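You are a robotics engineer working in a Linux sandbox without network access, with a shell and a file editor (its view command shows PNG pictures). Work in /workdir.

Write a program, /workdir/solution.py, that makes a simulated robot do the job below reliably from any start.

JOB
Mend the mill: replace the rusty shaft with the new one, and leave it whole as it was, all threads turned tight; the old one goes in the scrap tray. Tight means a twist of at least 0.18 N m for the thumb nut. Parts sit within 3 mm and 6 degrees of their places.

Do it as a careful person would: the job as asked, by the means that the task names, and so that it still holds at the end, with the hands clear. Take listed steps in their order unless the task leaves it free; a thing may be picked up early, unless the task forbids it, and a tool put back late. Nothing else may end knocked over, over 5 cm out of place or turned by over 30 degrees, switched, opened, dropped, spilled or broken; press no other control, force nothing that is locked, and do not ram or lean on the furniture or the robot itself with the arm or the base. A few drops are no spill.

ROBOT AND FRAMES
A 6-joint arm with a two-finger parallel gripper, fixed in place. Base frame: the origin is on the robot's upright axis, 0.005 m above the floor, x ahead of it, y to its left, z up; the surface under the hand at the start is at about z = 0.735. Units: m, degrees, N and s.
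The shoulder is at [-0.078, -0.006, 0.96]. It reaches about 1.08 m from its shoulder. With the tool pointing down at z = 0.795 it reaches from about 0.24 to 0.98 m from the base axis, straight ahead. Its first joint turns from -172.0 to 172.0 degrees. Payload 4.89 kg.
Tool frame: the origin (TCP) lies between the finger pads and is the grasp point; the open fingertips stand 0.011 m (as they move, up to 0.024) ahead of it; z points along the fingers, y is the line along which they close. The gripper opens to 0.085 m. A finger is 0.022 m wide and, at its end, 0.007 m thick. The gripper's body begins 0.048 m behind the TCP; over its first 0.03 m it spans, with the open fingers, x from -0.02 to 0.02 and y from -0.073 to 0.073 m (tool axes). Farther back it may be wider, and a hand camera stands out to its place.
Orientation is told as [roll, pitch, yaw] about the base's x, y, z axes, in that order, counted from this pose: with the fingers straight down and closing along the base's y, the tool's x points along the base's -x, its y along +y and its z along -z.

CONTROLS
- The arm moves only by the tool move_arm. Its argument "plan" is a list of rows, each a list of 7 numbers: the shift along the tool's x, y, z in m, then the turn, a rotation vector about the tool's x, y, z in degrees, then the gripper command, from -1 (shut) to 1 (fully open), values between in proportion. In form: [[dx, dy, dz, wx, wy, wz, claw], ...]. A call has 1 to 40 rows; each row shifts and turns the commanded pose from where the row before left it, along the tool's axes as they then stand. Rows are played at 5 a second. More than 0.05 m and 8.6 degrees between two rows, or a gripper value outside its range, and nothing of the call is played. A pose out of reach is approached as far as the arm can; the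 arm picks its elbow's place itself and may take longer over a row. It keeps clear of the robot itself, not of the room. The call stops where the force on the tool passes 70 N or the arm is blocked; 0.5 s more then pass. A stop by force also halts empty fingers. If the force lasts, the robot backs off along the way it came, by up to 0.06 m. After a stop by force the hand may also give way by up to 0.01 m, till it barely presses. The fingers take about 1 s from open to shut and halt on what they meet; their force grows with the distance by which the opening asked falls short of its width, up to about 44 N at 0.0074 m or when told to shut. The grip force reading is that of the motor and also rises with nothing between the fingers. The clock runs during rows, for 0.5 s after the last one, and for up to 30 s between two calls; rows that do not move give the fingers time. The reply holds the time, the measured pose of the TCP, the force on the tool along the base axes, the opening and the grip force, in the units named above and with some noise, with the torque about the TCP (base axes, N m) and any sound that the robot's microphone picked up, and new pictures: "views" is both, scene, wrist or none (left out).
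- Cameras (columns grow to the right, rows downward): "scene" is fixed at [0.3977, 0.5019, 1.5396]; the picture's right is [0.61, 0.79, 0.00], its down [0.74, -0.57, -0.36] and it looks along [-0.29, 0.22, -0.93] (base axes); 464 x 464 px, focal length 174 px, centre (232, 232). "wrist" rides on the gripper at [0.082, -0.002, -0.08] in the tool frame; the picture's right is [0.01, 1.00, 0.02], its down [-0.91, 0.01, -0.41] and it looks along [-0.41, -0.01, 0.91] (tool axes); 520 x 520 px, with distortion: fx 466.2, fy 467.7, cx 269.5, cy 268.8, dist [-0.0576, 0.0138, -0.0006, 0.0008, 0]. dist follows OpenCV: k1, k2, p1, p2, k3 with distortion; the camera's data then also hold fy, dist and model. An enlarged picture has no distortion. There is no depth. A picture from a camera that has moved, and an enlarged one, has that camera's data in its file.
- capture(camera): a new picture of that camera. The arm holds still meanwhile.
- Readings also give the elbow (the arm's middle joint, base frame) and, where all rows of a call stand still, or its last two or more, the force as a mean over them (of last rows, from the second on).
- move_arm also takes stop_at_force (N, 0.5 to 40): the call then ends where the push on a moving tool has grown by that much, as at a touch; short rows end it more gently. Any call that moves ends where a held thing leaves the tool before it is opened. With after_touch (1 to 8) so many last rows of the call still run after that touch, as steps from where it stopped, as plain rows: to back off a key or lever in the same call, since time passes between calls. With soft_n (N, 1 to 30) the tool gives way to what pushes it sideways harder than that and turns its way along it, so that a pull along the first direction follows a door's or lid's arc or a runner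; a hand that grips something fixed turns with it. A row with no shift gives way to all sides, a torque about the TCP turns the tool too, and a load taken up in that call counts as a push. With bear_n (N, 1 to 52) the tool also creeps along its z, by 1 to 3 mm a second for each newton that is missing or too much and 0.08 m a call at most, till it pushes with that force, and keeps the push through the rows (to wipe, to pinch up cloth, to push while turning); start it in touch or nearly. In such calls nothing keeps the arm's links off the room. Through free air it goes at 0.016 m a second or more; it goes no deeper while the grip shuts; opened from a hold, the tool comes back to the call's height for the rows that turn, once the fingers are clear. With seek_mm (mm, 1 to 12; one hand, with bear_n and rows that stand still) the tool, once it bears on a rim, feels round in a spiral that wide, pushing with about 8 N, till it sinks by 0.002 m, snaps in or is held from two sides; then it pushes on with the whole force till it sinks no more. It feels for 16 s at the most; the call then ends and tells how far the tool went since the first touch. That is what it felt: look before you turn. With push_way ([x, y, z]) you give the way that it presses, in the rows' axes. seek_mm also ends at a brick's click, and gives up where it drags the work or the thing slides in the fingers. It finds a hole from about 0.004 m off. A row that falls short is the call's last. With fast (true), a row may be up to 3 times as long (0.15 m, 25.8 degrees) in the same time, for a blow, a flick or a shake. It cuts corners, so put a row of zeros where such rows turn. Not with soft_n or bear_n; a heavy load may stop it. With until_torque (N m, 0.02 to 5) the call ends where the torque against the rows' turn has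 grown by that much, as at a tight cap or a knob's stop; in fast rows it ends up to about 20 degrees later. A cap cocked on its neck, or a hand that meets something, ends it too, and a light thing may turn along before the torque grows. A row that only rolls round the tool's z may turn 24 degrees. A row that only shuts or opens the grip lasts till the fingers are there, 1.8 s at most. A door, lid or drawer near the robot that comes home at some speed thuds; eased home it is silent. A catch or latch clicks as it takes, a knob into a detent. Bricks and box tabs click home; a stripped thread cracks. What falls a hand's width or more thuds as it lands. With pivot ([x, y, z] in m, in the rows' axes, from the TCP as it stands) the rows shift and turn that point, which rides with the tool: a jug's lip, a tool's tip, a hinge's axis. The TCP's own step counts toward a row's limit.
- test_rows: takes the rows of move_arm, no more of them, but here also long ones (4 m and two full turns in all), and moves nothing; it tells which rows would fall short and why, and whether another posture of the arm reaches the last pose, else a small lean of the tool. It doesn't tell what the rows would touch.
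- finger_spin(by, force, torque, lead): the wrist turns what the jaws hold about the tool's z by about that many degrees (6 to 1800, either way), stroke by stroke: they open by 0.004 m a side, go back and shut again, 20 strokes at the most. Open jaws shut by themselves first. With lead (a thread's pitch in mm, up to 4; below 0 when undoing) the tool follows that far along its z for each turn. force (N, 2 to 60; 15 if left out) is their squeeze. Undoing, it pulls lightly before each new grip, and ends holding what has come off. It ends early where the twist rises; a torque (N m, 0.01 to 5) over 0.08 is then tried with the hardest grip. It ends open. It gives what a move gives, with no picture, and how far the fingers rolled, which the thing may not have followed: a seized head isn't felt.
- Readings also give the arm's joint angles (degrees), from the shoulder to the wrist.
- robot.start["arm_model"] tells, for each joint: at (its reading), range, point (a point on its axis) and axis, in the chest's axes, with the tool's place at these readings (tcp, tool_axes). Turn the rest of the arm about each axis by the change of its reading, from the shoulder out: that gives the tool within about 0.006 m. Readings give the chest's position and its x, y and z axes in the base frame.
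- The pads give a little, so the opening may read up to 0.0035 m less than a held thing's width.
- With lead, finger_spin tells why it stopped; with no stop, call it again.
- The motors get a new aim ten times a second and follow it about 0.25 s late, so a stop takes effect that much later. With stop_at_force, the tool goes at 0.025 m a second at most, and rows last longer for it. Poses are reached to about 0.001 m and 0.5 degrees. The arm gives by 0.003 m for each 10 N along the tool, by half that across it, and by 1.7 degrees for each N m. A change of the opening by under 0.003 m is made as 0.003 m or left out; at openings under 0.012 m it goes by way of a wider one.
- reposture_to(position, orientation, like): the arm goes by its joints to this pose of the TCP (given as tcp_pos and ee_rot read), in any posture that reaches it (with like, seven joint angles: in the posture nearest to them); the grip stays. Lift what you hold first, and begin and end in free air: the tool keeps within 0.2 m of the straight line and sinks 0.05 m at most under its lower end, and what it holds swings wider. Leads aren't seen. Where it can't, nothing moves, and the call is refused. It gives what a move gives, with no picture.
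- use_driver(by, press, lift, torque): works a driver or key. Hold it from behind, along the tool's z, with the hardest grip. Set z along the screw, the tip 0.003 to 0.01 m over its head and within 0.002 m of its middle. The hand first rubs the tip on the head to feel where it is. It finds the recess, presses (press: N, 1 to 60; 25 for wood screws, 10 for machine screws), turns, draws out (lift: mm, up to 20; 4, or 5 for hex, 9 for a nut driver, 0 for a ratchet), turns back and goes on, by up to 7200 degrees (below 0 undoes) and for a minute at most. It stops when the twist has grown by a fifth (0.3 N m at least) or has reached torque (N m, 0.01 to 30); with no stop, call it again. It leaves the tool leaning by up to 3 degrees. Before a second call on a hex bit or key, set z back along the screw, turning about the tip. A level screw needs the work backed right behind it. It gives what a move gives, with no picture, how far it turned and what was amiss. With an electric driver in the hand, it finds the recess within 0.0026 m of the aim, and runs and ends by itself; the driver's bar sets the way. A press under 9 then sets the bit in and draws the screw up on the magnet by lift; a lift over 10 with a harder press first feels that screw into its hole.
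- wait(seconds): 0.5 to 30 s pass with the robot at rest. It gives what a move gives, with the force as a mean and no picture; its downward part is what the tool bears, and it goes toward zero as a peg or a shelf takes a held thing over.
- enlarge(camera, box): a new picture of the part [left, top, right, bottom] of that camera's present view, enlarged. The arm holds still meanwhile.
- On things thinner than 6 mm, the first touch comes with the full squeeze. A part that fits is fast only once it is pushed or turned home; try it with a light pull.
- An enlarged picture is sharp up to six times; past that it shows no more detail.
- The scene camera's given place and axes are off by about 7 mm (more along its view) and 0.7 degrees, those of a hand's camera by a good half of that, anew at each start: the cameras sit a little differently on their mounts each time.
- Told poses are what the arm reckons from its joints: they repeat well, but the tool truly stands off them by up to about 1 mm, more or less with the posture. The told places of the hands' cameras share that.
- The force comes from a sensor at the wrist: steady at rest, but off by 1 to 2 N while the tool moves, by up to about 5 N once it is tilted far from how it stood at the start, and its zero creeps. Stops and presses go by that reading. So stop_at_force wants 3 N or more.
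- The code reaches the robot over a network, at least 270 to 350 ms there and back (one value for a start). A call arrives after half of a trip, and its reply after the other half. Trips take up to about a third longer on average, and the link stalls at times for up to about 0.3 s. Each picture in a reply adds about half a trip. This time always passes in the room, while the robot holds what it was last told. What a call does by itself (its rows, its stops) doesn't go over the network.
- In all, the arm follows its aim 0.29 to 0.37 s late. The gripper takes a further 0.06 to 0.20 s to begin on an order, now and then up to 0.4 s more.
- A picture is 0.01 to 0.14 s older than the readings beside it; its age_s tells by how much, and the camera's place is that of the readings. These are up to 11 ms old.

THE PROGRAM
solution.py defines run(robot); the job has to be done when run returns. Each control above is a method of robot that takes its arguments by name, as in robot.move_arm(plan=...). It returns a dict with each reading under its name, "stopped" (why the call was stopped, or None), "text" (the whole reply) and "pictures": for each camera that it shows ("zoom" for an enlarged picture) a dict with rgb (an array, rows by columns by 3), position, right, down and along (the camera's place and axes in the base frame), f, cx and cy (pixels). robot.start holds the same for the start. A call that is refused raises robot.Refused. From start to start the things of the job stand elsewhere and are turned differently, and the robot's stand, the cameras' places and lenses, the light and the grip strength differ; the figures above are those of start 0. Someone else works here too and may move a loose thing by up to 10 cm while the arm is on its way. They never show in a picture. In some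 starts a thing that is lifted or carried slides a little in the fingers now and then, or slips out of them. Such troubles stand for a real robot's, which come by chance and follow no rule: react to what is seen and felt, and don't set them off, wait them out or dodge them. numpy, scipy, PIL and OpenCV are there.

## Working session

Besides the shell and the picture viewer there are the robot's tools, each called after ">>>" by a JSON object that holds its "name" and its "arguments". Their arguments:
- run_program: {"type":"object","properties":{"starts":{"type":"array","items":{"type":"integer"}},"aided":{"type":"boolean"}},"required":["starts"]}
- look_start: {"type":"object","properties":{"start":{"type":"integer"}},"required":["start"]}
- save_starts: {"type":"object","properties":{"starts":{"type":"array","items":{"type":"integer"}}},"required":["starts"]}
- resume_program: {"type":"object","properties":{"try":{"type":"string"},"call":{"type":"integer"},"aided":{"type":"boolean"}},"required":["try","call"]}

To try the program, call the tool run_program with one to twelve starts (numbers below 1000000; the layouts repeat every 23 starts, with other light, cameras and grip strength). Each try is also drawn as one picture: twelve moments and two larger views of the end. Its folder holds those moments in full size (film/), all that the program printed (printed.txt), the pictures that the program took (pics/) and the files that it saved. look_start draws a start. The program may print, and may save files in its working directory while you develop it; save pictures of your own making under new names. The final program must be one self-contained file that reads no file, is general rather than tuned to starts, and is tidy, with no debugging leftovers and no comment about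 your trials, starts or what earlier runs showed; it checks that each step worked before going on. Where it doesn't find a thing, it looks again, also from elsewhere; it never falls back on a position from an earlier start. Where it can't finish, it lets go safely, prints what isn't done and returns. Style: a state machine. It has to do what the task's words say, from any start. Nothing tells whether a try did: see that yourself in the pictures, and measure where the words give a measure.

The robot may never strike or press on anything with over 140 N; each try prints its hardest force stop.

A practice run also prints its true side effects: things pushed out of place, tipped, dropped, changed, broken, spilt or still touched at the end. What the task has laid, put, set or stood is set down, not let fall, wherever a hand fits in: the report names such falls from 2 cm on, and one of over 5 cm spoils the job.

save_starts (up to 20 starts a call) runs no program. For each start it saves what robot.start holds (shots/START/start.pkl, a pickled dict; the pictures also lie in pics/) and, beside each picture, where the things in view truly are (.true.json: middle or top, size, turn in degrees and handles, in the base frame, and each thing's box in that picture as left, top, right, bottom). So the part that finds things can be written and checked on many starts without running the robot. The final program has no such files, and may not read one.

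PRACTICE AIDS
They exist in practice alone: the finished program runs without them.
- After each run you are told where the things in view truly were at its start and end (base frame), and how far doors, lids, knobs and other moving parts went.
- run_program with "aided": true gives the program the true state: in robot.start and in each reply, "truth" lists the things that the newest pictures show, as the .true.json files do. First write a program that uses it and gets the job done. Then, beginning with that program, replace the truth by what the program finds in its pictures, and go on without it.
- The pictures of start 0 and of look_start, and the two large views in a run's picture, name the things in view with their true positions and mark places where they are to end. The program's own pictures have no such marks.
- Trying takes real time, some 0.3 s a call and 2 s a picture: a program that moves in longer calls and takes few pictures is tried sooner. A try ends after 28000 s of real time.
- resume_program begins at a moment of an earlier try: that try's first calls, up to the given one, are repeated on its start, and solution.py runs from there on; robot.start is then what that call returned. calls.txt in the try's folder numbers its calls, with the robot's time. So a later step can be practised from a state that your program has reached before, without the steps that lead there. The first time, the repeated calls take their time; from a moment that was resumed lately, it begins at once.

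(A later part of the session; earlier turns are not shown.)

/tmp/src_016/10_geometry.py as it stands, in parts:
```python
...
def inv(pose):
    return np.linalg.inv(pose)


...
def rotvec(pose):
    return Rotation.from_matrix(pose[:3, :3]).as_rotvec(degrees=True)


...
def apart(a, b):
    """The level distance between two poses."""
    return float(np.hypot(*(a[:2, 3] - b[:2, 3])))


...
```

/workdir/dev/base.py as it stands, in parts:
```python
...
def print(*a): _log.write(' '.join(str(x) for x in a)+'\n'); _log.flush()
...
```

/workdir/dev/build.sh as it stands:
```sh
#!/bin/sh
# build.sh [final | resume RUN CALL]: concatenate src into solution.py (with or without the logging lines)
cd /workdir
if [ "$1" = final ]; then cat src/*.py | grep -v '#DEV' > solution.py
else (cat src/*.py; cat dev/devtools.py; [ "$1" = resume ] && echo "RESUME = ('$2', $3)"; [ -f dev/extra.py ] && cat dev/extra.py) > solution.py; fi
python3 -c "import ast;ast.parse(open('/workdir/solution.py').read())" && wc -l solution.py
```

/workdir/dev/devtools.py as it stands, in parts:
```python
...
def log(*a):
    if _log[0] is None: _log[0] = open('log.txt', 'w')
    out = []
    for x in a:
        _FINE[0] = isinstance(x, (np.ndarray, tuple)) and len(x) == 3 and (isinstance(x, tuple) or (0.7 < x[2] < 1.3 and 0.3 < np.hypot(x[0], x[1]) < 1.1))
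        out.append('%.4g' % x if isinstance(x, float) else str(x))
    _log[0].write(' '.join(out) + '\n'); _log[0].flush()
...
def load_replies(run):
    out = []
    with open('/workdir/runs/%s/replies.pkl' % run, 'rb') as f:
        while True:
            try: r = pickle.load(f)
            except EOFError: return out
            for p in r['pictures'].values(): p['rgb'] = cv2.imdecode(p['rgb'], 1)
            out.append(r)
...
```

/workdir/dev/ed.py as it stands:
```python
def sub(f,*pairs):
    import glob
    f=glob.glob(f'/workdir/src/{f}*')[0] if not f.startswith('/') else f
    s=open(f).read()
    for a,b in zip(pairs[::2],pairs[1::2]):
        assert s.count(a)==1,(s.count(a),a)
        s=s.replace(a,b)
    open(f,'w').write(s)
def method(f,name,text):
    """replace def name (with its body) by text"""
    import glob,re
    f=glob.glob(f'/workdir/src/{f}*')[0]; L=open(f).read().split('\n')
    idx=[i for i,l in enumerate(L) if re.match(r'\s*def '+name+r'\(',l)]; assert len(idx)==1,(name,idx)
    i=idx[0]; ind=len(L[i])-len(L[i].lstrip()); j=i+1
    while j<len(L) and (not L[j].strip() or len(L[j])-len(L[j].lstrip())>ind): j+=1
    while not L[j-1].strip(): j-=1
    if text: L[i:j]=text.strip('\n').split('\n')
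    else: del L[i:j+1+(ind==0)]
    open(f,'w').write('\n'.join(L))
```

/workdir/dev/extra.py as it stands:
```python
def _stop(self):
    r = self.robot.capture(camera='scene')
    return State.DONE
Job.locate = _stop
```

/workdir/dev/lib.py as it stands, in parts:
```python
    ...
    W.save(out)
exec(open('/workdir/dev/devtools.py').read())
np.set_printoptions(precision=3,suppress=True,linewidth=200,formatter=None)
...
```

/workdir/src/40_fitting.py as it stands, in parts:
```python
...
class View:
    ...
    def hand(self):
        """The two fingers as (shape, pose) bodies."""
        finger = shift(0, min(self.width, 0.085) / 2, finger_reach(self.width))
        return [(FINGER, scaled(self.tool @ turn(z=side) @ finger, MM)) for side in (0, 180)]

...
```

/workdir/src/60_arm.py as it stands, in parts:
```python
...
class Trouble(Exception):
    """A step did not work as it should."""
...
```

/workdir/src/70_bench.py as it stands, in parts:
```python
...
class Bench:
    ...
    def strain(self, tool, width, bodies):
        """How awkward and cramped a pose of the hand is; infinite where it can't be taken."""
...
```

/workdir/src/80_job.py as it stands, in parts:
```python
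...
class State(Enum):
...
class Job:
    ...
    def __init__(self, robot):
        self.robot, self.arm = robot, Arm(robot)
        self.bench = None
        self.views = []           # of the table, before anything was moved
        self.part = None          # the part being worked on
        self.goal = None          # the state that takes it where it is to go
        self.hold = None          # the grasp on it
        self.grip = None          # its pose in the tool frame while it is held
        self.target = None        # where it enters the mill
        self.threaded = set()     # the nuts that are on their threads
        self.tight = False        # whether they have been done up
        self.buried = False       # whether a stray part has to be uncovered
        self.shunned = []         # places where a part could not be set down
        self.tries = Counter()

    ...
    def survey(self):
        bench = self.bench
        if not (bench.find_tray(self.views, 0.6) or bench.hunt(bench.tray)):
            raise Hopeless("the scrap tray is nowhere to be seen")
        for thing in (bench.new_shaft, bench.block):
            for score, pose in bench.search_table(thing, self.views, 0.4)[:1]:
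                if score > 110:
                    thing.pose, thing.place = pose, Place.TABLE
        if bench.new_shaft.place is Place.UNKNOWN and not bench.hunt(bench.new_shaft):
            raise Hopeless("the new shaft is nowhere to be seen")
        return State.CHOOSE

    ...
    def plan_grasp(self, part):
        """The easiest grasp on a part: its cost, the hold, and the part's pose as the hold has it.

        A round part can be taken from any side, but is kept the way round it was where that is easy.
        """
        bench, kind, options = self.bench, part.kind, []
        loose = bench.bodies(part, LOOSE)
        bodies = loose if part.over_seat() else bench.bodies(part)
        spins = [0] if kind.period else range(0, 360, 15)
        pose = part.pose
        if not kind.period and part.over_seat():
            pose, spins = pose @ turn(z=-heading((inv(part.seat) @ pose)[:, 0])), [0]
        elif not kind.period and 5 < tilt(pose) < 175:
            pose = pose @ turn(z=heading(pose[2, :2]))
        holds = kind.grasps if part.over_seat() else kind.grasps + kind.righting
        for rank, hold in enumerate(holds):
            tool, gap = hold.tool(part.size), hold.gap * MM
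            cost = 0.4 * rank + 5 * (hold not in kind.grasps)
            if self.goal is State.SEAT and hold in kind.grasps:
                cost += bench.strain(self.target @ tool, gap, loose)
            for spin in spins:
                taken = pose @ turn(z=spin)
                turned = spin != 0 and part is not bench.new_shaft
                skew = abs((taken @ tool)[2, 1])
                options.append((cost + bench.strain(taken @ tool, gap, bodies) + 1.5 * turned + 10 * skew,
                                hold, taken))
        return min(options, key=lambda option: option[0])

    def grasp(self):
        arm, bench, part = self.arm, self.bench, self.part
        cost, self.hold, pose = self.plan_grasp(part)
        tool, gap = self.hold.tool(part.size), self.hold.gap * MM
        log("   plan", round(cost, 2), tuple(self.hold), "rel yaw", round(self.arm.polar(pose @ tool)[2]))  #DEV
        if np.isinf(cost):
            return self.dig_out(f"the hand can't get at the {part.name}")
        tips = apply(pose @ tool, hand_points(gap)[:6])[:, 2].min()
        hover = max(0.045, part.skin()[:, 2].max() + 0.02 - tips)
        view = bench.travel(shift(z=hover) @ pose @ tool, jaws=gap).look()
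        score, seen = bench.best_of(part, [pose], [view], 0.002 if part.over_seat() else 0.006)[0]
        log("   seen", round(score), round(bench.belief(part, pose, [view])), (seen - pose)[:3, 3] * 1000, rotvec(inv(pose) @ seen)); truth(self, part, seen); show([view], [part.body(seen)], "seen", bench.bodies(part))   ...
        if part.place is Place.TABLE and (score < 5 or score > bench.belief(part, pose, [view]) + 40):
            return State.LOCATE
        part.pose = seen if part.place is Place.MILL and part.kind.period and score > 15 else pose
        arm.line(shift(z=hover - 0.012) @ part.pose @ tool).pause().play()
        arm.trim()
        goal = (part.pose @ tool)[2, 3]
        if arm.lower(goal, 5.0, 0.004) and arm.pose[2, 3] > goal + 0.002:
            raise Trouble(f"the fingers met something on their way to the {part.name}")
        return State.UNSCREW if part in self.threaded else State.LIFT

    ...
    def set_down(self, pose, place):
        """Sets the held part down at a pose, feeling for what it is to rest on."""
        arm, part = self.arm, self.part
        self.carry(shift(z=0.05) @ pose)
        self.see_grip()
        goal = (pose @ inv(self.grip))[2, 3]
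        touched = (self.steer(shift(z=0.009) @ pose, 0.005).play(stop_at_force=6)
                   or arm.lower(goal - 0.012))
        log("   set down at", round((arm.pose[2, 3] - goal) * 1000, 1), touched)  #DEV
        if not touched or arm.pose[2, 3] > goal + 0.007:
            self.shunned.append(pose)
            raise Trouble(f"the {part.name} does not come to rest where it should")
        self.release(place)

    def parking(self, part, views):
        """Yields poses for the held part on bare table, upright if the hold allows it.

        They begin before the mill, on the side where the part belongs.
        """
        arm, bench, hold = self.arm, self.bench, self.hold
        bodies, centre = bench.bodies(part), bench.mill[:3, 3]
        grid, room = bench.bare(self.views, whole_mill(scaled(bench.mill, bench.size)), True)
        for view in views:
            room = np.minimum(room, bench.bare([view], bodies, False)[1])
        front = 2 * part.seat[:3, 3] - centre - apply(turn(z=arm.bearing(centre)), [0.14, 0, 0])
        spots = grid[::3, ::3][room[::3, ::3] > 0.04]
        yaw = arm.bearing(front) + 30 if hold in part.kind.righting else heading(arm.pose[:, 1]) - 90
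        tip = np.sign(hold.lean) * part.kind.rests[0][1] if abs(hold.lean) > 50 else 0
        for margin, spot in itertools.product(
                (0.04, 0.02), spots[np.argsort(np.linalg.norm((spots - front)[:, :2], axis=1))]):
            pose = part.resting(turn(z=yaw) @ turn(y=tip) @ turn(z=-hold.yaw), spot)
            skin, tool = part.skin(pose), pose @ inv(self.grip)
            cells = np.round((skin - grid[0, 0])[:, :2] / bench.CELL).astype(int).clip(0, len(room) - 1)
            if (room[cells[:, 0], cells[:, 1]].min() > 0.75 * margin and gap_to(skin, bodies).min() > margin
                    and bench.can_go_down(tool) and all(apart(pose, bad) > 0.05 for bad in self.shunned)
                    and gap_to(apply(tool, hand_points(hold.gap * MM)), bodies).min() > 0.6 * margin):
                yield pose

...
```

```bash
cd /workdir; for s in 6 7 9 10 14 15 16 18 24 34 36 42; do echo "== $s"; grep -E 'mill|search|confirm|tray|stop' runs/018_start$s/log.txt | sed 's/mount.*//; s/array//g' | cut -c1-75 | tr -s ' ' | tr '\n' ';'; echo; done
```

```text
== 6
 mill odds -198; mill odds 479; mill 0.75 [0.4153 0.5723 0.7298] -48.78 k -0.01929 ; tray 252 (([0.6108, 0.2920, 0.7298]), 131.5326212962935, ([1.0071, 0.992; search new shaft (0, 0, 0) 339 [0.5943 0.4922 0.7298]; search wooden block (0, 0, 0) 2 [0.5279 0.7914 0.7298]; search wooden block (90, 0, 0) 96 [0.5166 0.7672 0.7631];
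== 7
 mill odds 526; mill 0.77 [0.4809 0.6712 0.7475] -47.87 k 0.01995 ; tray 202 (([0.6740, 0.3866, 0.7475]), 129.5072462995316, ([1.0454, 1.014; search new shaft (0, 0, 0) 511 [0.5556 0.5768 0.7473]; search wooden block (0, 0, 0) 215 [0.7235 0.5405 0.7474];
== 9
 mill odds -182; mill odds -490; mill odds 500; mill 0.77 [0.3485 0.7624 0.7397] -44.08 k 0.03161 ; tray 336 (([0.5804, 0.4903, 0.7397]), 128.04650764202074, ([1.0462, 0.90; search new shaft (0, 0, 0) 220 [0.4276 0.6272 0.7398]; search wooden block (0, 0, 0) 47 [0.4248 0.9853 0.7397]; search wooden block (90, 0, 0) 51 [0.4100 0.9562 0.7747];
== 10
 mill odds 452; mill 0.76 [0.3818 0.6623 0.7351] -39.76 k -0.03278 ; tray 226 (([0.6158, 0.3953, 0.7351]), 154.8607852332499, ([1.0758, 0.984; search new shaft (0, 0, 0) 318 [0.5978 0.6553 0.7351]; search wooden block (0, 0, 0) 66 [0.8 0.9 0.7]; search wooden block (90, 0, 0) 65 [0.8 0.9 0.8];
== 14
 mill odds -52; mill odds -156; mill odds 434; mill 0.78 [0.4623 0.5813 0.7461] -50.28 k -0.03943 ; tray 567 (([0.6231, 0.3096, 0.7461]), 133.86052828938585, ([1.0603, 0.97; search new shaft (0, 0, 0) 527 [0.5932 0.5456 0.7461]; search wooden block (0, 0, 0) 45 [0.9 0.8 0.7]; search wooden block (90, 0, 0) 384 [0.6446 0.4370 0.7789];
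== 15
 mill odds -17; mill odds 547; mill 0.8 [0.4485 0.7012 0.7490] -42.24 k -0.01797 ; tray 245 (([0.6577, 0.4220, 0.7490]), 149.78855223680574, ([1.0597, 0.92; search new shaft (0, 0, 0) 285 [0.6262 0.6611 0.7490]; search wooden block (0, 0, 0) 331 [0.7124 0.6115 0.7491];
== 16
 mill odds 504; mill 0.76 [0.4205 0.5836 0.7462] -44.93 k -0.02253 ; tray 84 (([0.6312, 0.3058, 0.7462]), 115.59376001619106, ([0.9938, 1.032; search new shaft (0, 0, 0) 276 [0.5999 0.6037 0.7462]; search wooden block (0, 0, 0) -1 [0.2032 0.9882 0.7462]; search wooden block (90, 0, 0) 27 [0.8 0.8 0.8];
== 18
 mill odds -430; mill odds 480; mill 0.74 [0.3686 0.5749 0.7443] -46 k -0.0237 ; tray 92 (([0.5785, 0.3196, 0.7443]), 114.69948490716781, ([1.0859, 0.904; search new shaft (0, 0, 0) 253 [0.5019 0.5299 0.7443]; search wooden block (0, 0, 0) 39 [0.4360 0.8946 0.7443]; search wooden block (90, 0, 0) 84 [0.5454 0.4596 0.7775];
== 24
 mill odds 462; mill 0.76 [0.6873 0.2379 0.7326] -93.78 k 0.02455 ; tray 96 (([0.6147, -0.0725, 0.7326]), 102.98643227320218, ([0.9733, 0.94; search new shaft (0, 0, 0) 207 [0.7652 0.2209 0.7325]; search wooden block (0, 0, 0) 108 [0.8643 0.4445 0.7326]; search wooden block (90, 0, 0) 93 [0.7262 0.0605 0.7674];
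== 34
 mill odds -518; mill odds 500; mill 0.76 [0.3757 0.6205 0.7416] -51.35 k -0.02342 ; tray 131 (([0.5288, 0.3429, 0.7416]), 138.70467031957537, ([0.9958, 0.88; search new shaft (0, 0, 0) 339 [0.3797 0.7467 0.7415]; search wooden block (0, 0, 0) 521 [0.5109 0.5389 0.7415];
== 36
 mill odds 136; mill 0.75 [0.3100 0.6354 0.7449] -44.2 k -0.04084 ; tray 124 (([0.5158, 0.3907, 0.7449]), 146.2569784086918, ([0.9558, 0.950; search new shaft (0, 0, 0) 229 [0.3685 0.7012 0.7449]; search wooden block (0, 0, 0) 417 [0.4647 0.5643 0.7448];
== 42
 mill odds 453; mill 0.77 [0.3451 0.7424 0.7458] -42.8 k -0.04707 ; tray 166 (([0.5462, 0.4863, 0.7458]), 134.36629202350682, ([0.9593, 0.93; search new shaft (0, 0, 0) 202 [0.3956 0.8471 0.7458]; search wooden block (0, 0, 0) 360 [0.5163 0.6883 0.7458];
```

```bash
cd /workdir && cat > /tmp/e.py <<'E'
import sys; sys.path.insert(0,'/workdir/dev'); sys.dont_write_bytecode=True
from ed import *
sub('80','if score > 110:','if score > 150:',
'''# places where a part could not be set down''','''# poses of the hand at which it met something''',
'''            self.shunned.append(pose)
''','''            self.shunned.append(pose @ inv(self.grip))
''','all(apart(pose, bad) > 0.05','all(apart(tool, bad) > 0.05',
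'''                skew = abs((taken @ tool)[2, 1])
                options.append((cost + bench.strain(taken @ tool, gap, bodies) + 1.5 * turned + 10 * skew,
                                hold, taken))
''','''                hand = taken @ tool
                failed = sum(apart(hand, bad) < 0.015 and np.linalg.norm(rotvec(inv(hand) @ bad)) < angle
                             for bad in self.shunned for angle in (8, 40))
                extra = bench.strain(hand, gap, bodies) + 1.5 * turned + 10 * abs(hand[2, 1]) + 2 * failed
                options.append((cost + extra, hold, taken))
''','''            raise Trouble(f"the fingers met something on their way to the {part.name}")
        return State.UNSCREW''','''            self.shunned.append(part.pose @ tool)
            raise Trouble(f"the fingers met something on their way to the {part.name}")
        return State.UNSCREW''')
E
python3 /tmp/e.py; rm dev/extra.py; dev/build.sh
cat > dev/sum.sh <<'E'
#!/bin/sh
# sum.sh RUNPREFIX: notable log lines
for d in /workdir/runs/$1*; do echo "== $(basename $d)"; awk '/^[A-Z]/{st=$0} /TROUBLE|CAUGHT|SLID|FALLEN|SOUND|stop:|search/{ if (st!=last) {print "  [" st "]"; last=st}; print }' $d/log.txt | grep -v 'wooden block' | sed '1,2d' | cut -c1-${2:-150}; done
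E
chmod +x dev/sum.sh
```

```text
1889 solution.py
```

>>> {"name": "run_program", "arguments": {"starts": [1,6,7,9,10,17], "aided": true}}

```text
start 1: the program ran to its end; ended at 1390 s after 396 calls; force stops 0; side effects: none; picture: runs/019_start1/film.png
truly, at the start (base frame, m): ring burr middle [0.688, 0.238, 0.82], turned -94.0 degrees; brass hopper middle [0.688, 0.238, 0.848], turned -94.0 degrees; bridge bar middle [0.688, 0.237, 0.876], turned -94.0 degrees; spacer collar middle [0.688, 0.237, 0.891], turned -94.0 degrees; mill crank middle [0.686, 0.198, 0.922], turned -94.0 degrees; thumb nut middle [0.692, 0.294, 0.889], turned -138.0 degrees; thumb nut middle [0.684, 0.181, 0.889], turned 134.0 degrees; rusty shaft middle [0.688, 0.237, 0.857], turned -94.0 degrees; scrap tray top [0.617, -0.073, 0.736], turned -77.0 degrees
truly, at the end (base frame, m): new shaft middle [0.688, 0.238, 0.857], turned 177.0 degrees; ring burr middle [0.689, 0.238, 0.82], turned -94.0 degrees; brass hopper middle [0.689, 0.238, 0.848], turned -94.0 degrees; bridge bar middle [0.688, 0.238, 0.876], turned -94.0 degrees; spacer collar middle [0.688, 0.238, 0.891], turned -94.0 degrees; mill crank middle [0.686, 0.199, 0.922], turned -93.0 degrees; thumb nut middle [0.692, 0.294, 0.888], turned 6.0 degrees; thumb nut middle [0.684, 0.181, 0.888], turned -47.0 degrees; rusty shaft middle [0.614, -0.073, 0.749], turned -167.0 degrees; scrap tray top [0.617, -0.073, 0.736], turned -77.0 degrees; scrap tray middle [0.617, -0.073, 0.751], turned -77.0 degrees; wooden block middle [0.752, 0.05, 0.748], turned -112.0 degrees
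seat: the part left the fingers
park: the part left the fingers
The mill is mended and the rusty shaft lies in the scrap tray.

start 6: the program ran to its end; ended at 3005 s after 715 calls; force stops 0; side effects: none; picture: runs/019_start6/film.png
truly, at the start (base frame, m): new shaft middle [0.595, 0.492, 0.789], turned 126.0 degrees; brass hopper middle [0.416, 0.572, 0.841], turned -49.0 degrees; bridge bar middle [0.416, 0.572, 0.868], turned -49.0 degrees; mill crank middle [0.441, 0.544, 0.912], turned -49.0 degrees; scrap tray top [0.612, 0.292, 0.734], turned -49.0 degrees; scrap tray middle [0.612, 0.292, 0.748], turned -49.0 degrees; wooden block middle [0.528, 0.487, 0.745], turned -56.0 degrees
truly, at the end (base frame, m): new shaft middle [0.416, 0.572, 0.849], turned 131.0 degrees; ring burr middle [0.416, 0.573, 0.815], turned -49.0 degrees; brass hopper middle [0.416, 0.572, 0.841], turned -49.0 degrees; bridge bar middle [0.416, 0.573, 0.868], turned -49.0 degrees; spacer collar middle [0.416, 0.572, 0.882], turned -48.0 degrees; mill crank middle [0.441, 0.544, 0.912], turned -49.0 degrees; thumb nut middle [0.38, 0.613, 0.879], turned 48.0 degrees; thumb nut middle [0.451, 0.532, 0.879], turned 118.0 degrees; rusty shaft middle [0.614, 0.291, 0.747], turned -138.0 degrees; scrap tray top [0.612, 0.292, 0.734], turned -49.0 degrees; scrap tray middle [0.612, 0.292, 0.748], turned -49.0 degrees; wooden block middle [0.528, 0.487, 0.745], turned -56.0 degrees
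tighten: the nuts do not come tight
tighten: the nuts do not come tight
tighten: the nuts do not come tight
The mill is mended and the rusty shaft lies in the scrap tray.

start 7: the program ran to its end; ended at 551 s after 158 calls; force stops 0; side effects: none; picture: runs/019_start7/film.png
truly, at the start (base frame, m): new shaft middle [0.556, 0.577, 0.808], turned -158.0 degrees; ring burr middle [0.481, 0.671, 0.835], turned -48.0 degrees; brass hopper middle [0.481, 0.671, 0.863], turned -48.0 degrees; bridge bar middle [0.481, 0.671, 0.891], turned -48.0 degrees; mill crank middle [0.507, 0.642, 0.936], turned -48.0 degrees; thumb nut middle [0.443, 0.713, 0.904], turned -77.0 degrees; rusty shaft middle [0.481, 0.671, 0.871], turned -48.0 degrees; scrap tray top [0.676, 0.387, 0.752], turned -51.0 degrees; scrap tray middle [0.676, 0.387, 0.765], turned -51.0 degrees
truly, at the end (base frame, m): new shaft middle [0.516, 0.516, 0.761], turned 119.0 degrees; ring burr middle [0.316, 0.731, 0.76], turned -48.0 degrees; brass hopper middle [0.256, 0.551, 0.772], turned -48.0 degrees; bridge bar middle [0.437, 0.416, 0.753], turned -48.0 degrees; spacer collar middle [0.346, 0.507, 0.758], turned -48.0 degrees; mill crank middle [0.391, 0.552, 0.771], turned -49.0 degrees; thumb nut middle [0.316, 0.64, 0.755], turned 132.0 degrees; thumb nut middle [0.499, 0.526, 0.755], turned 110.0 degrees; rusty shaft middle [0.676, 0.384, 0.764], turned -141.0 degrees; scrap tray top [0.676, 0.387, 0.752], turned -51.0 degrees; scrap tray middle [0.676, 0.387, 0.765], turned -51.0 degrees; grounds box middle [0.471, 0.662, 0.783], turned -48.0 degrees; wooden block middle [0.723, 0.541, 0.763], turned -23.0 degrees
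park: the part left the fingers
seat: the part left the fingers
grasp: the hand can't get at the new shaft
Not done: the new shaft is not in the mill; the ring burr is not in the mill; the hopper is not in the mill; the bridge bar is not in the mill; the left nut is not in the mill; the right nut is not in the mill; the collar is not in the mill; the crank is not in the mill; the nuts have not been tightened.

start 9: the program ran to its end; ended at 1437 s after 413 calls; force stops 0; side effects: none; picture: runs/019_start9/film.png
truly, at the start (base frame, m): new shaft middle [0.429, 0.627, 0.8], turned -117.0 degrees; brass hopper middle [0.35, 0.762, 0.856], turned -44.0 degrees; bridge bar middle [0.35, 0.762, 0.884], turned -44.0 degrees; mill crank middle [0.378, 0.734, 0.93], turned -44.0 degrees; scrap tray top [0.582, 0.49, 0.744], turned -52.0 degrees
truly, at the end (base frame, m): new shaft middle [0.351, 0.762, 0.865], turned -133.0 degrees; ring burr middle [0.35, 0.762, 0.828], turned -44.0 degrees; brass hopper middle [0.35, 0.762, 0.856], turned -45.0 degrees; bridge bar middle [0.35, 0.762, 0.884], turned -45.0 degrees; spacer collar middle [0.35, 0.761, 0.899], turned -53.0 degrees; mill crank middle [0.379, 0.735, 0.933], turned -43.0 degrees; thumb nut middle [0.309, 0.802, 0.896], turned 99.0 degrees; thumb nut middle [0.391, 0.722, 0.896], turned -174.0 degrees; rusty shaft middle [0.586, 0.492, 0.757], turned 35.0 degrees; scrap tray top [0.582, 0.49, 0.744], turned -52.0 degrees; scrap tray middle [0.582, 0.49, 0.759], turned -52.0 degrees; wooden block middle [0.512, 0.675, 0.755], turned -58.0 degrees
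seat: the part left the fingers
The mill is mended and the rusty shaft lies in the scrap tray.

start 10: the program ran to its end; ended at 1443 s after 428 calls; force stops 0; side effects: none; picture: runs/019_start10/film.png
truly, at the start (base frame, m): new shaft middle [0.598, 0.655, 0.791], turned 29.0 degrees; ring burr middle [0.382, 0.662, 0.817], turned -40.0 degrees; brass hopper middle [0.382, 0.662, 0.843], turned -40.0 degrees; bridge bar middle [0.382, 0.662, 0.87], turned -40.0 degrees; spacer collar middle [0.382, 0.662, 0.884], turned -40.0 degrees; mill crank middle [0.41, 0.639, 0.913], turned -40.0 degrees; thumb nut middle [0.341, 0.696, 0.88], turned -40.0 degrees; thumb nut middle [0.423, 0.627, 0.882], turned 119.0 degrees; rusty shaft middle [0.382, 0.662, 0.852], turned -40.0 degrees; scrap tray top [0.613, 0.396, 0.737], turned -25.0 degrees; grounds box middle [0.374, 0.652, 0.767], turned -40.0 degrees; wooden block middle [0.551, 0.576, 0.748], turned -22.0 degrees
truly, at the end (base frame, m): new shaft middle [0.382, 0.662, 0.851], turned 50.0 degrees; ring burr middle [0.382, 0.662, 0.816], turned -40.0 degrees; brass hopper middle [0.381, 0.662, 0.843], turned -39.0 degrees; bridge bar middle [0.382, 0.662, 0.869], turned -40.0 degrees; spacer collar middle [0.382, 0.662, 0.883], turned -40.0 degrees; mill crank middle [0.409, 0.638, 0.913], turned -40.0 degrees; thumb nut middle [0.341, 0.696, 0.88], turned 94.0 degrees; thumb nut middle [0.423, 0.627, 0.88], turned 21.0 degrees; rusty shaft middle [0.611, 0.392, 0.75], turned -117.0 degrees; scrap tray top [0.613, 0.396, 0.737], turned -25.0 degrees; scrap tray middle [0.613, 0.396, 0.752], turned -25.0 degrees; wooden block middle [0.551, 0.576, 0.748], turned -22.0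 degrees
seat: the part left the fingers
The mill is mended and the rusty shaft lies in the scrap tray.

start 17: the program ran to its end; ended at 1289 s after 379 calls; force stops 0; side effects: none; picture: runs/019_start17/film.png
truly, at the start (base frame, m): new shaft middle [0.664, 0.62, 0.804], turned 113.0 degrees; ring burr middle [0.424, 0.711, 0.83], turned -48.0 degrees; brass hopper middle [0.423, 0.711, 0.856], turned -48.0 degrees; bridge bar middle [0.423, 0.711, 0.883], turned -48.0 degrees; spacer collar middle [0.423, 0.711, 0.897], turned -48.0 degrees; mill crank middle [0.448, 0.684, 0.926], turned -48.0 degrees; thumb nut middle [0.388, 0.751, 0.893], turned -48.0 degrees; thumb nut middle [0.459, 0.671, 0.895], turned 153.0 degrees; rusty shaft middle [0.423, 0.711, 0.864], turned -48.0 degrees; scrap tray top [0.629, 0.426, 0.751], turned -32.0 degrees; scrap tray middle [0.629, 0.426, 0.766], turned -32.0 degrees; wooden block middle [0.547, 0.618, 0.762], turned -58.0 degrees
truly, at the end (base frame, m): new shaft middle [0.423, 0.711, 0.864], turned 132.0 degrees; ring burr middle [0.423, 0.712, 0.83], turned -48.0 degrees; brass hopper middle [0.423, 0.711, 0.856], turned -48.0 degrees; bridge bar middle [0.423, 0.712, 0.883], turned 132.0 degrees; spacer collar middle [0.423, 0.711, 0.896], turned -48.0 degrees; mill crank middle [0.447, 0.684, 0.926], turned -48.0 degrees; thumb nut middle [0.388, 0.751, 0.893], turned -37.0 degrees; thumb nut middle [0.459, 0.671, 0.893], turned -75.0 degrees; rusty shaft middle [0.628, 0.426, 0.764], turned -125.0 degrees; scrap tray top [0.629, 0.426, 0.751], turned -32.0 degrees; scrap tray middle [0.629, 0.426, 0.766], turned -32.0 degrees; wooden block middle [0.547, 0.618, 0.762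], turned -58.0 degrees
seat: the part left the fingers
The mill is mended and the rusty shaft lies in the scrap tray.
```

```bash
cd /workdir; dev/sum.sh 019 130 | grep -v 'SOUND heard thud'; python3 dev/slides.py 'runs/019*' 2>&1 | tail -40 | cut -c1-170
```

```text
== 019_start1
  [LIFT crank t 64.5 call 13]
   grip -14 gain 20 px 19.9 [3.4 0.8 5.8] [-0.3 -2.4 -0.6] w 0.0219 SLID
  [PARK crank t 70.3 call 16]
   grip 14 gain 17 px 20.4 [-6.8 -0.4 7.4] [-0.1 -7.2 1.5] w 0.0219 SLID
   grip 60 gain 31 px 7.7 [-1.8 -0.5 1.3] [-0.3 -4.1 2.0] w 0.0219 SLID
  [SEAT new shaft t 488.1 call 139]
   stop: stopped in row 5: the held thing left the tool; the commanded pose is now the measured one [0.7616, 0.2212, 0.9687] [-0.4
!! TROUBLE Trouble('the part left the fingers')
  [RECOVER new shaft t 490.3 call 140]
   FALLEN new shaft mill frame [-25.0, 148.0, 12.0] tilt 98 tool [11.0, 74.0, 236.0]
  [LOCATE new shaft t 492.9 call 142]
   search new shaft (0, 0, 0) -25 [0.6478 0.0056 0.7327]
   search new shaft (0, 97.5, 0) 104 [0.7876 0.2191 0.7534]
  [LIFT new shaft t 601.7 call 165]
   grip 24 gain 34 px 4.9 [-1.6 0.1 1.1] [0.0 1.4 0.1] w 0.0117 SLID
  [LIFT new shaft t 645.8 call 178]
   grip 21 gain 37 px 4 [-0.9 1.0 -1.0] [0.1 1.6 1.0] w 0.0117 SLID
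  [LIFT new shaft t 689.6 call 191]
   grip 20 gain 22 px 5.7 [-0.4 1.1 -2.1] [0.1 2.6 0.8] w 0.0117 SLID
  [PARK new shaft t 695.1 call 194]
   stop: stopped in row 6: the held thing left the tool; the commanded pose is now the measured one [0.4482, 0.0673, 0.9399] [0.0,
!! TROUBLE Trouble('the part left the fingers')
  [RECOVER new shaft t 697.9 call 195]
   FALLEN new shaft mill frame [164.0, -211.0, 12.0] tilt 98 tool [186.0, -228.0, 207.0]
  [LOCATE new shaft t 700.7 call 197]
   search new shaft (0, 0, 0) -30 [0.4248 0.1778 0.7327]
   search new shaft (0, 97.5, 0) 130 [0.4226 0.0468 0.7534]
  [SEAT new shaft t 738.9 call 207]
   grip 47 gain 15 px 3.7 [-0.7 0.5 3.1] [-0.1 4.5 0.1] w 0.012 SLID
   CAUGHT 11.8
   stop: stopped in row 3: it sank and bears again, or is held from two sides; the commanded pose i [0.68, 0.2385, 0.8702] [-1.3, 
  [SEAT hopper t 832.4 call 237]
   grip 101 gain 135 px 9.2 [-0.3 1.9 5.2] [-2.5 -0.1 -0.0] w 0.0036 SLID
  [TIGHTEN right nut t 1116 call 318]
   stop: stopped in row 4: the torque grew by the amount asked; the commanded pose is now the measu [0.6921, 0.2939, 0.9102] [-0.4
  [LIFT crank t 1285 call 365]
   grip 131 gain 132 px 5.1 [3.2 -0.4 -4.7] [0.1 -0.1 -1.1] w 0.0237 SLID
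== 019_start10
  [LIFT ring burr t 430.2 call 131]
   grip 87 gain 40 px 3.9 [1.5 -0.5 -0.5] [-0.1 -0.6 0.1] w 0.0508 SLID
  [SEAT left nut t 794.2 call 241]
   stop: stopped in row 5: the held thing left the tool; the commanded pose is now the measured one [0.2308, 0.603, 0.8811] [-0.6,
!! TROUBLE Trouble('the part left the fingers')
  [RECOVER left nut t 796.2 call 242]
   FALLEN thumb nut mill frame [-78.0, -142.0, 5.0] tilt 0 tool [-78.0, -142.0, 146.0]
  [LOCATE left nut t 798.9 call 244]
   search left nut (0, 0, 0) 182 [0.2298 0.6032 0.7351]
  [SEAT left nut t 848.1 call 257]
   CAUGHT 8.7
   stop: stopped in row 3: it sank and bears again, or is held from two sides; the commanded pose i [0.341, 0.6961, 0.9088] [-0.4,
  [TIGHTEN right nut t 1035 call 309]
   stop: stopped in row 6: the torque grew by the amount asked; the commanded pose is now the measu [0.3412, 0.6966, 0.9035] [-1.1
== 019_start17
  [PARK crank t 79.2 call 18]
   grip 84 gain 18 px 4.7 [1.3 0.0 0.4] [1.0 1.1 -0.7] w 0.0204 SLID
  [SEAT bridge bar t 670.8 call 204]
   stop: stopped in row 6: the held thing left the tool; the commanded pose is now the measured one [0.2129, 0.6067, 0.9619] [0.3,
!! TROUBLE Trouble('the part left the fingers')
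  [RECOVER bridge bar t 673.2 call 205]
   FALLEN bridge bar mill frame [-64.0, -226.0, 4.0] tilt 0 tool [-63.0, -227.0, 214.0]
  [LOCATE bridge bar t 675.6 call 207]
   search bridge bar (0, 0, 0) 277 [0.2130 0.6081 0.7482]
  [SEAT bridge bar t 748.1 call 224]
   grip 108 gain 22 px 4.7 [0.3 0.3 1.4] [-0.2 0.1 0.2] w 0.0226 SLID
  [SEAT left nut t 795.1 call 238]
   CAUGHT 8.5
  [TIGHTEN right nut t 987.9 call 290]
   stop: stopped in row 6: the torque grew by the amount asked; the commanded pose is now the measu [0.3886, 0.7507, 0.9161] [0.0,
== 019_start6
  [TIGHTEN right nut t 852.9 call 260]
   stop: stopped in row 6: the torque grew by the amount asked; the commanded pose is now the measu [0.4501, 0.5321, 0.9001] [1.1,
!! TROUBLE Trouble('the nuts do not come tight')
  [TIGHTEN right nut t 1337 call 365]
   stop: stopped in row 2: the torque grew by the amount asked; the commanded pose is now the measu [0.4512, 0.5315, 0.9003] [1.3,
!! TROUBLE Trouble('the nuts do not come tight')
  [TIGHTEN right nut t 1851 call 470]
   stop: stopped in row 2: the torque grew by the amount asked; the commanded pose is now the measu [0.4512, 0.5319, 0.9001] [1.1,
!! TROUBLE Trouble('the nuts do not come tight')
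  [TIGHTEN right nut t 2367 call 573]
   stop: stopped in row 2: the torque grew by the amount asked; the commanded pose is now the measu [0.4509, 0.5314, 0.8997] [1.9,
== 019_start7
  [PARK right nut t 179.2 call 53]
   stop: stopped in row 9: the held thing left the tool; the commanded pose is now the measured one [0.4867, 0.478, 0.9764] [-0.1,
!! TROUBLE Trouble('the part left the fingers')
  [RECOVER right nut t 182.3 call 54]
   FALLEN thumb nut mill frame [-56.0, -0.0, 157.0] tilt 0 tool [147.0, -125.0, 229.0]
   FALLEN thumb nut mill frame [121.0, -84.0, 8.0] tilt 0 tool [147.0, -125.0, 229.0]
  [LOCATE right nut t 184.7 call 56]
   search right nut (0, 0, 0) 156 [0.4991 0.5253 0.7472]
  [SEAT new shaft t 491.4 call 147]
   stop: stopped in row 4: the held thing left the tool; the commanded pose is now the measured one [0.5527, 0.5724, 0.9694] [2.2,
!! TROUBLE Trouble('the part left the fingers')
  [RECOVER new shaft t 493.3 call 148]
   FALLEN new shaft mill frame [139.0, -78.0, 14.0] tilt 97 tool [121.0, -13.0, 222.0]
  [LOCATE new shaft t 495.6 call 150]
   search new shaft (0, 0, 0) -7 [0.7443 0.4109 0.7472]
   search new shaft (0, 97.5, 0) 94 [0.5438 0.5688 0.7679]
  [GRASP new shaft t 546.5 call 157]
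!! TROUBLE Hopeless("the hand can't get at the new shaft")
== 019_start9
  [SEAT left nut t 870 call 254]
   stop: stopped in row 8: the held thing left the tool; the commanded pose is now the measured one [0.1982, 0.7171, 0.9711] [-1.0
!! TROUBLE Trouble('the part left the fingers')
  [RECOVER left nut t 872.6 call 255]
   FALLEN thumb nut mill frame [-76.0, -134.0, 7.0] tilt 0 tool [-76.0, -137.0, 231.0]
  [LOCATE left nut t 875 call 257]
   search left nut (0, 0, 0) 188 [0.1985 0.7196 0.7396]
  [TIGHTEN right nut t 1100 call 318]
   stop: stopped in row 6: the torque grew by the amount asked; the commanded pose is now the measu [0.3894, 0.7229, 0.9174] [0.0,
```

```bash
cd /workdir && grep -E 'spin|snug|gap |TIGHTEN' runs/019_start6/log.txt | awk '{printf "%s %s %s %s; ", $1,$2,$4,$5}' | cut -c1-2500; echo; for s in 1 9 10 17; do grep -E 'spin|snug|gap |TIGHTEN' runs/019_start$s/log.txt | awk '{printf "%s %s %s %s; ", $1,$2,$4,$5}'; echo; done; tail -32 runs/019_start9/log.txt | cut -c1-150
```

```text
TIGHTEN right t 852.9; gap left -0.33 ; gap right -0.19 ; snug right False 127; snug left False 140; snug right True 140; spin left False 100; spin right True 20; spin left True 9; spin right True 20; spin left True 1; spin right True 19; spin left True 17; spin right True 20; spin left True 16; spin right True 20; spin left True 14; spin right True 21; spin left True 20; spin right True 20; spin left True 20; spin right True 21; spin left True 20; spin right True 20; spin left True 20; spin right True 21; spin left True 20; TIGHTEN right t 1337; gap left -0.92 ; gap right -0.54 ; snug right True 0; spin left True 20; spin right True 21; spin left True 14; spin right True 21; spin left True 20; spin right True 21; spin left True 20; spin right True 21; spin left True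 20; spin right True 21; spin left True 20; spin right True 20; spin left True 20; spin right True 27; spin left True 20; spin right True 21; spin left True 21; spin right True 21; spin left True 1; spin right True 21; spin left True 20; spin right True 21; spin left True 20; TIGHTEN right t 1851; gap left -0.99 ; gap right -0.46 ; snug right True 0; spin left True 1; spin right True 21; spin left True 20; spin right True 27; spin left True 21; spin right True 21; spin left True 20; spin right True 21; spin left True 1; spin right True 56; spin left True 21; spin right True 28; spin left True 20; spin right True 56; spin left True 20; spin right True 56; spin left True 1; spin right True 28; spin left True 20; spin right True 56; spin left True 21; spin right True 29; spin left True 20; TIGHTEN right t 2367; gap left -0.95 ; gap right -0.84 ; snug right True 2; spin left True 27; spin right True 0; spin left True 27; spin right True 28; spin left True 21; spin right True 30; spin left True 28; spin right True 0; spin left True 27; spin right True 1; spin left True 29; spin right True 30; spin left True 56; spin right True 28; spin left True 56; spin right True 56; spin left True 56; spin right True 29; spin left True 28; spin right True 0; spin left True 28; spin right True 0; spin left True 0; 

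TIGHTEN right t 1116; gap left -0.48 ; gap right -0.72 ; snug left True 57; spin right True 46; spin left True 0; spin right True 0; 
TIGHTEN right t 1100; gap left 0.34 ; gap right 1 ; snug right False 330; snug left False 140; snug right False 140; snug left False 140; snug right True 110; spin left False 100; spin right True 0; spin left False 100; spin right True 0; spin left True 11; spin right True 0; 
TIGHTEN right t 1035; gap left 0.23 ; gap right 0.1 ; snug left False 123; snug right False 140; snug left False 140; snug right False 140; snug left False 140; snug right False 140; snug left False 140; snug right False 140; snug left True 107; spin right False 100; spin left True 28; spin right True 26; spin left True 54; spin right True 33; spin left True 0; spin right True 0; 
TIGHTEN right t 987.9; gap left -0.07 ; gap right -0.4 ; snug left False 207; snug right False 140; snug left False 140; snug right False 140; snug left True 90; spin right False 100; spin left True 1; spin right True 36; spin left True 1; spin right True 1; 
      T mill crank true-est(mill axes) [1.2, 0.0, 0.1] yaw -44 -44.1 tilt 0 0.1 [0.74, 0.785]
LIFT crank t 1379 call 397
   gripped 0.0218 [-0.1 -0.3 -0.0]
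      T mill crank true-est(mill axes) [1.4, -0.1, 0.1] yaw -44 -44.3 tilt 0 0.1 [0.74, 0.785]
   grip 82 gain -1 px 2.6 [0.7 -0.1 -0.7] [0.2 0.7 -0.3] w 0.0218 
      T mill crank true-est(mill axes) [1.3, 0.2, 0.4] yaw -44 -44.3 tilt 0 0.2 [0.752, 0.797]
SEAT crank t 1384 call 400
   grip 60 gain -1 px 7 [2.1 -0.1 -1.9] [0.1 2.0 -0.5] w 0.0218 
      T mill crank true-est(mill axes) [1.7, 0.7, 0.8] yaw -41 -40.7 tilt 0 0.1 [0.937, 0.982]
   down -0.4
   sits crank 79 1.33 [1.3 0.4 2.9] [-0.0275 -0.8209 0.9274]
      T mill crank true-est(mill axes) [1.8, 1.5, 3.4] yaw -43 -44.1 tilt 2 2.8 [0.908, 0.957]
   sits crank 186 0.86 [0.6 0.2 2.0] [-0.8 -0.7 0.4]
      T mill crank true-est(mill axes) [1.8, 1.5, 3.4] yaw -43 -44.1 tilt 2 2.8 [0.908, 0.957]
CHOOSE crank t 1410 call 407
INSPECT crank t 1410 call 407
   sits hopper 388 0.22 [-0.1 0.3 -0.5] [-0.1 0.0 0.0]
      T brass hopper true-est(mill axes) [1.4, 0.7, -0.2] yaw -45 -44.1 tilt 0 0 [0.832, 0.88]
   sits bridge bar 157 0.37 [0.1 0.7 -0.5] [0.3 -0.0 -0.7]
      T bridge bar true-est(mill axes) [1.4, 0.7, -0.7] yaw -45 -44.1 tilt 0 0 [0.88, 0.889]
   sits left nut 147 0.37 [-0.4 0.1 -0.8] [0.5 0.1 -0.0]
      T thumb nut true-est(mill axes) [1.3, 1.0, -0.5] yaw 99 -44.1 tilt 0 0 [0.889, 0.903]
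   sits right nut 123 0.55 [-0.2 0.1 -1.3] [-0.6 -0.6 -0.0]
      T thumb nut true-est(mill axes) [1.4, 0.5, -0.5] yaw -174 -44.1 tilt 0 0 [0.889, 0.903]
   sits collar 99 0.3 [0.6 0.1 -0.4] [-1.3 -0.4 0.0]
      T spacer collar true-est(mill axes) [2.1, 0.0, -0.3] yaw -53 -44.1 tilt 0 0 [0.889, 0.909]
   sits crank 296 0.99 [0.6 0.5 2.2] [-0.8 -0.4 0.5]
      T mill crank true-est(mill axes) [1.8, 1.5, 3.4] yaw -43 -44.1 tilt 2 2.8 [0.908, 0.957]
   tray still there 147 [-0.2 0.1 0.1]
   confirm rusty shaft 167 [0.6200 0.4433 0.7647] 98
      T rusty shaft true-est(mill axes) [1.1, 0.1, 0.5] yaw 35 35.1 tilt 98 97.8 [0.729, 0.784]
WITHDRAW crank t 1432 call 412
```

```bash
cd /workdir && cat dev/slides.py; cat dev/track.py; sed -n 9,32p runs/019_start1/log.txt | cut -c1-160; cat > /tmp/t.py <<'E'
import sys; sys.dont_write_bytecode=True
exec(open('/workdir/dev/lib.py').read())
R=load_replies('019_start6'); n=0
for i,r in enumerate(R):
    if r['_call'] and r['_call'][0]=='finger_spin':
        n+=1
        if n in (2,): print(r['text'])
        if n<14 or n>86: print(i,r['time_s']-R[i-1]['time_s'],r['fingers rolled'],r['stopped'],r['tcp_pos'],r['joint angles'][-1],R[i-1]['joint angles'][-1])
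    for t in r.get('truth') or []:
        if 'nut' in t['name'] and i>240 and r['pictures'] and 'zoom' in r['pictures']: print(i,t['centre'],t['yaw'],t['foot_top_z'])
E
python3 /tmp/t.py | cut -c1-220
```

```text
# slides.py RUN...: true slides of held things (tool frame) and moves of resting things
exec(open('/workdir/dev/lib.py').read())
def replies(run):
    with open('/workdir/runs/%s/replies.pkl'%run,'rb') as f:
        while True:
            try: yield pickle.load(f)
            except EOFError: return
if __name__=='__main__':
  for run in [g.split('/')[-1] for a in sys.argv[1:] for g in sorted(glob.glob('/workdir/runs/'+a))]:
    print('==',run); held=None; rest={}
    for i,r in enumerate(replies(run)):
        if 'tcp_pos' not in r: continue
        if r.get('heard'): print('  heard',r['heard'],i,r['time_s'])
        if 'left the tool' in (r['stopped'] or ''): print('  LEFT',i,r['time_s'],held and (held[0],'since %.1f s'%(r['time_s']-held[3])),r['tcp_pos'])
        if r['grasp_force']<10 or r['gripper_width']<.001:
            if held: rest.pop(held[0],None)
            held=None
        if not r['pictures']: continue
        P=tool_pose(r); T=[t for t in r.get('truth') or [] if 'centre' in t]
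        if r['grasp_force']>10 and T and r['gripper_width']>.001:
            tip=apply(P,[0,0,.015]); w=r['gripper_width']
            c=[t for t in T if t['name']==held[0]] if held else [t for t in T if 'hopper' in t['name']] if w<.007 else [t for t in T if 'shaft' in t['name']] if w<.013 else [t for t in T if 'shaft' not in t['name'] and 'hopper' not in t['name']]
            def mid(t): return np.array(t['centre'])-('crank' in t['name'])*(apply(turn(z=t['yaw']),[.038,0,.015]))
            if c:
                t=min(c,key=lambda t:np.linalg.norm(mid(t)-tip)); p=apply(inv(P),t['centre'])*1000
                tl=t['tilt']-(0 if not held else tilt(P@held[4]))
                if held and (np.linalg.norm(p-held[1])>2.2 or abs(tl-held[2])>3.5): print('  slide',i,r['time_s'],t['name'],(p-held[1]).round(1),'tilt',round(tl),'since %.1f s'%(r['time_s']-held[3]))
                held=(t['name'],p,tl,held[3] if held else r['time_s'],held[4] if held else inv(P))
        for t in T:
            if held and t['name']==held[0] or 'nut' in t['name']: continue
            if t['name'] in rest and np.linalg.norm(np.subtract(t['centre'],rest[t['name']][0]))>.004: print('  moved',rest[t['name']][1],'-',i,r['time_s'],t['name'],rest[t['name']][0],t['centre'],t['tilt'])
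            rest[t['name']]=t['centre'],i
# track.py RUN name [from]: how a thing's true pose changes over the run
exec(open('/workdir/dev/lib.py').read())
R=load_replies(sys.argv[1]); last={}
for i,r in enumerate(R):
    for t in r.get('truth') or []:
        if sys.argv[2] in t['name'] and 'centre' in t and i>=int((sys.argv+[0])[3]) and r['pictures']:
            key=(tuple(t['centre']),t['yaw'],t['tilt'])
            if key not in last: print(i,r.get('time_s'),t['name'],*key,'tcp',r.get('tcp_pos'),r.get('gripper_width'))
            last[key]=1
CHOOSE  t 41.2 call 10
LOCATE crank t 41.2 call 10
GRASP crank t 41.2 call 10
   plan 1.13 ((0, 0, 2.8), 21.6, 36, 180, 0, 0.0) rel yaw 65
   seen 79 73 [-0.4 -0.2 -0.1] [-0.0 0.0 0.0]
      T mill crank true-est(mill axes) [0.4, 0.3, 0.5] yaw -94 -93.9 tilt 3 2.8 [0.897, 0.946]
LIFT crank t 64.5 call 13
   gripped 0.0219 [-0.2 -0.0 -0.3]
      T mill crank true-est(mill axes) [0.2, 0.3, 0.8] yaw -94 -93.9 tilt 3 2.8 [0.897, 0.946]
   grip -14 gain 20 px 19.9 [3.4 0.8 5.8] [-0.3 -2.4 -0.6] w 0.0219 SLID
      T mill crank true-est(mill axes) [-1.7, -3.3, -9.8] yaw -98 -93.3 tilt 15 5.2 [0.892, 0.96]
PARK crank t 70.3 call 16
   spot [0.5414 0.2304 0.7325]
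   grip 14 gain 17 px 20.4 [-6.8 -0.4 7.4] [-0.1 -7.2 1.5] w 0.0219 SLID
      T mill crank true-est(mill axes) [2.7, -2.6, 2.7] yaw -98 -95.3 tilt 9 7 [0.917, 0.978]
   spot [0.5418 0.2303 0.7325]
   grip 60 gain 31 px 7.7 [-1.8 -0.5 1.3] [-0.3 -4.1 2.0] w 0.0219 SLID
      T mill crank true-est(mill axes) [2.6, -1.7, 7.5] yaw -97 -96.2 tilt 3 4.1 [0.783, 0.832]
   set down at -5 True
CHOOSE crank t 87.5 call 21
LOCATE collar t 87.5 call 21
GRASP collar t 87.5 call 21
   plan 0.27 ((0, 0, 5), 20.9, 34, 90, 0, 0.0) rel yaw -25
   seen 49 50 [-0.3 0.1 0.0] [0.0 0.0 -0.0]
262 [0.38, 0.613, 0.88] -53.0 [0.873, 0.886]
262 [0.451, 0.532, 0.88] 38.0 [0.873, 0.886]
264 [0.38, 0.613, 0.88] -53.0 [0.873, 0.886]
264 [0.451, 0.532, 0.88] 38.0 [0.873, 0.886]
283 8.5 100.0 None [0.3797, 0.6128, 0.8997] 110.2 10.4
time_s: 937.4
tcp_pos: [0.4506, 0.5317, 0.8998]
ee_rot: [0.1, -0.1, 18.3]
wrist_force: [1.4, 0.0, -1.2]
mean force: [1.25, -0.15, -1.33]
torque: [0.02, 0.19, -0.01]
gripper_width: 0.0363
grasp_force: 0.2
joint angles: [41.9, 28.6, 0.0, 90.6, 119.3, 89.9, 23.6]
elbow: [0.2071, 0.141, 1.333]
chest position: [-0.0, 0.0001, 0.96]
chest axes: [[1.0, 0.0, 0.0], [0.0, 1.0, 0.0], [0.0, 0.0, 1.0]]
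fingers rolled: 20.0
strokes: 2
stopped: the twist at the wrist rose to the torque asked for
287 14.399999999999977 20.0 the twist at the wrist rose to the torque asked for [0.4506, 0.5317, 0.8998] 23.6 0.9
291 14.0 9.0 the twist at the wrist rose to the torque asked for [0.3791, 0.6129, 0.9001] 32.0 9.6
295 14.200000000000045 20.0 the twist at the wrist rose to the torque asked for [0.4516, 0.5319, 0.9005] 22.1 0.3
299 14.0 1.0 the twist at the wrist rose to the torque asked for [0.3795, 0.6132, 0.9005] 26.5 10.3
303 14.0 19.0 the twist at the wrist rose to the torque asked for [0.4507, 0.5318, 0.9001] 23.2 0.4
307 14.0 17.0 the twist at the wrist rose to the torque asked for [0.3792, 0.6131, 0.9002] 27.2 10.0
311 14.100000000000136 20.0 the twist at the wrist rose to the torque asked for [0.4507, 0.5316, 0.9008] 22.9 0.5
315 13.899999999999864 16.0 the twist at the wrist rose to the torque asked for [0.3802, 0.6132, 0.9001] 28.7 10.3
319 14.200000000000045 20.0 the twist at the wrist rose to the torque asked for [0.4506, 0.5317, 0.9004] 24.7 0.7
323 14.099999999999909 14.0 the twist at the wrist rose to the torque asked for [0.3796, 0.6131, 0.9] 29.0 10.3
327 14.200000000000045 21.0 the twist at the wrist rose to the torque asked for [0.4512, 0.5318, 0.8999] 24.9 0.7
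331 14.300000000000182 20.0 the twist at the wrist rose to the torque asked for [0.3793, 0.613, 0.9001] 30.8 9.9
367 [0.38, 0.613, 0.879] 57.0 [0.873, 0.886]
367 [0.451, 0.532, 0.879] 127.0 [0.873, 0.886]
369 [0.38, 0.613, 0.879] 57.0 [0.873, 0.886]
369 [0.451, 0.532, 0.879] 127.0 [0.873, 0.886]
472 [0.38, 0.613, 0.879] 55.0 [0.873, 0.886]
472 [0.451, 0.532, 0.879] 124.0 [0.873, 0.886]
474 [0.38, 0.613, 0.879] 55.0 [0.873, 0.886]
474 [0.451, 0.532, 0.879] 124.0 [0.873, 0.886]
575 [0.38, 0.613, 0.879] 53.0 [0.873, 0.886]
575 [0.451, 0.532, 0.879] 121.0 [0.873, 0.886]
577 [0.38, 0.613, 0.879] 53.0 [0.873, 0.886]
577 [0.451, 0.532, 0.879] 121.0 [0.873, 0.886]
663 12.700000000000273 0.0 the twist at the wrist rose to the torque asked for [0.4511, 0.532, 0.9004] 0.4 0.4
667 14.800000000000182 28.0 the twist at the wrist rose to the torque asked for [0.3792, 0.6132, 0.9001] 42.2 9.7
671 12.700000000000273 0.0 the twist at the wrist rose to the torque asked for [0.451, 0.5318, 0.9003] -0.1 0.6
675 12.599999999999909 0.0 the twist at the wrist rose to the torque asked for [0.3792, 0.6128, 0.8995] 11.6 10.2
680 [0.38, 0.613, 0.879] 48.0 [0.873, 0.886]
680 [0.451, 0.532, 0.879] 118.0 [0.873, 0.886]
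682 [0.38, 0.613, 0.879] 48.0 [0.873, 0.886]
682 [0.451, 0.532, 0.879] 118.0 [0.873, 0.886]
696 [0.38, 0.613, 0.879] 48.0 [0.873, 0.886]
696 [0.451, 0.532, 0.879] 118.0 [0.873, 0.886]
698 [0.38, 0.613, 0.879] 48.0 [0.873, 0.886]
698 [0.451, 0.532, 0.879] 118.0 [0.873, 0.886]
```

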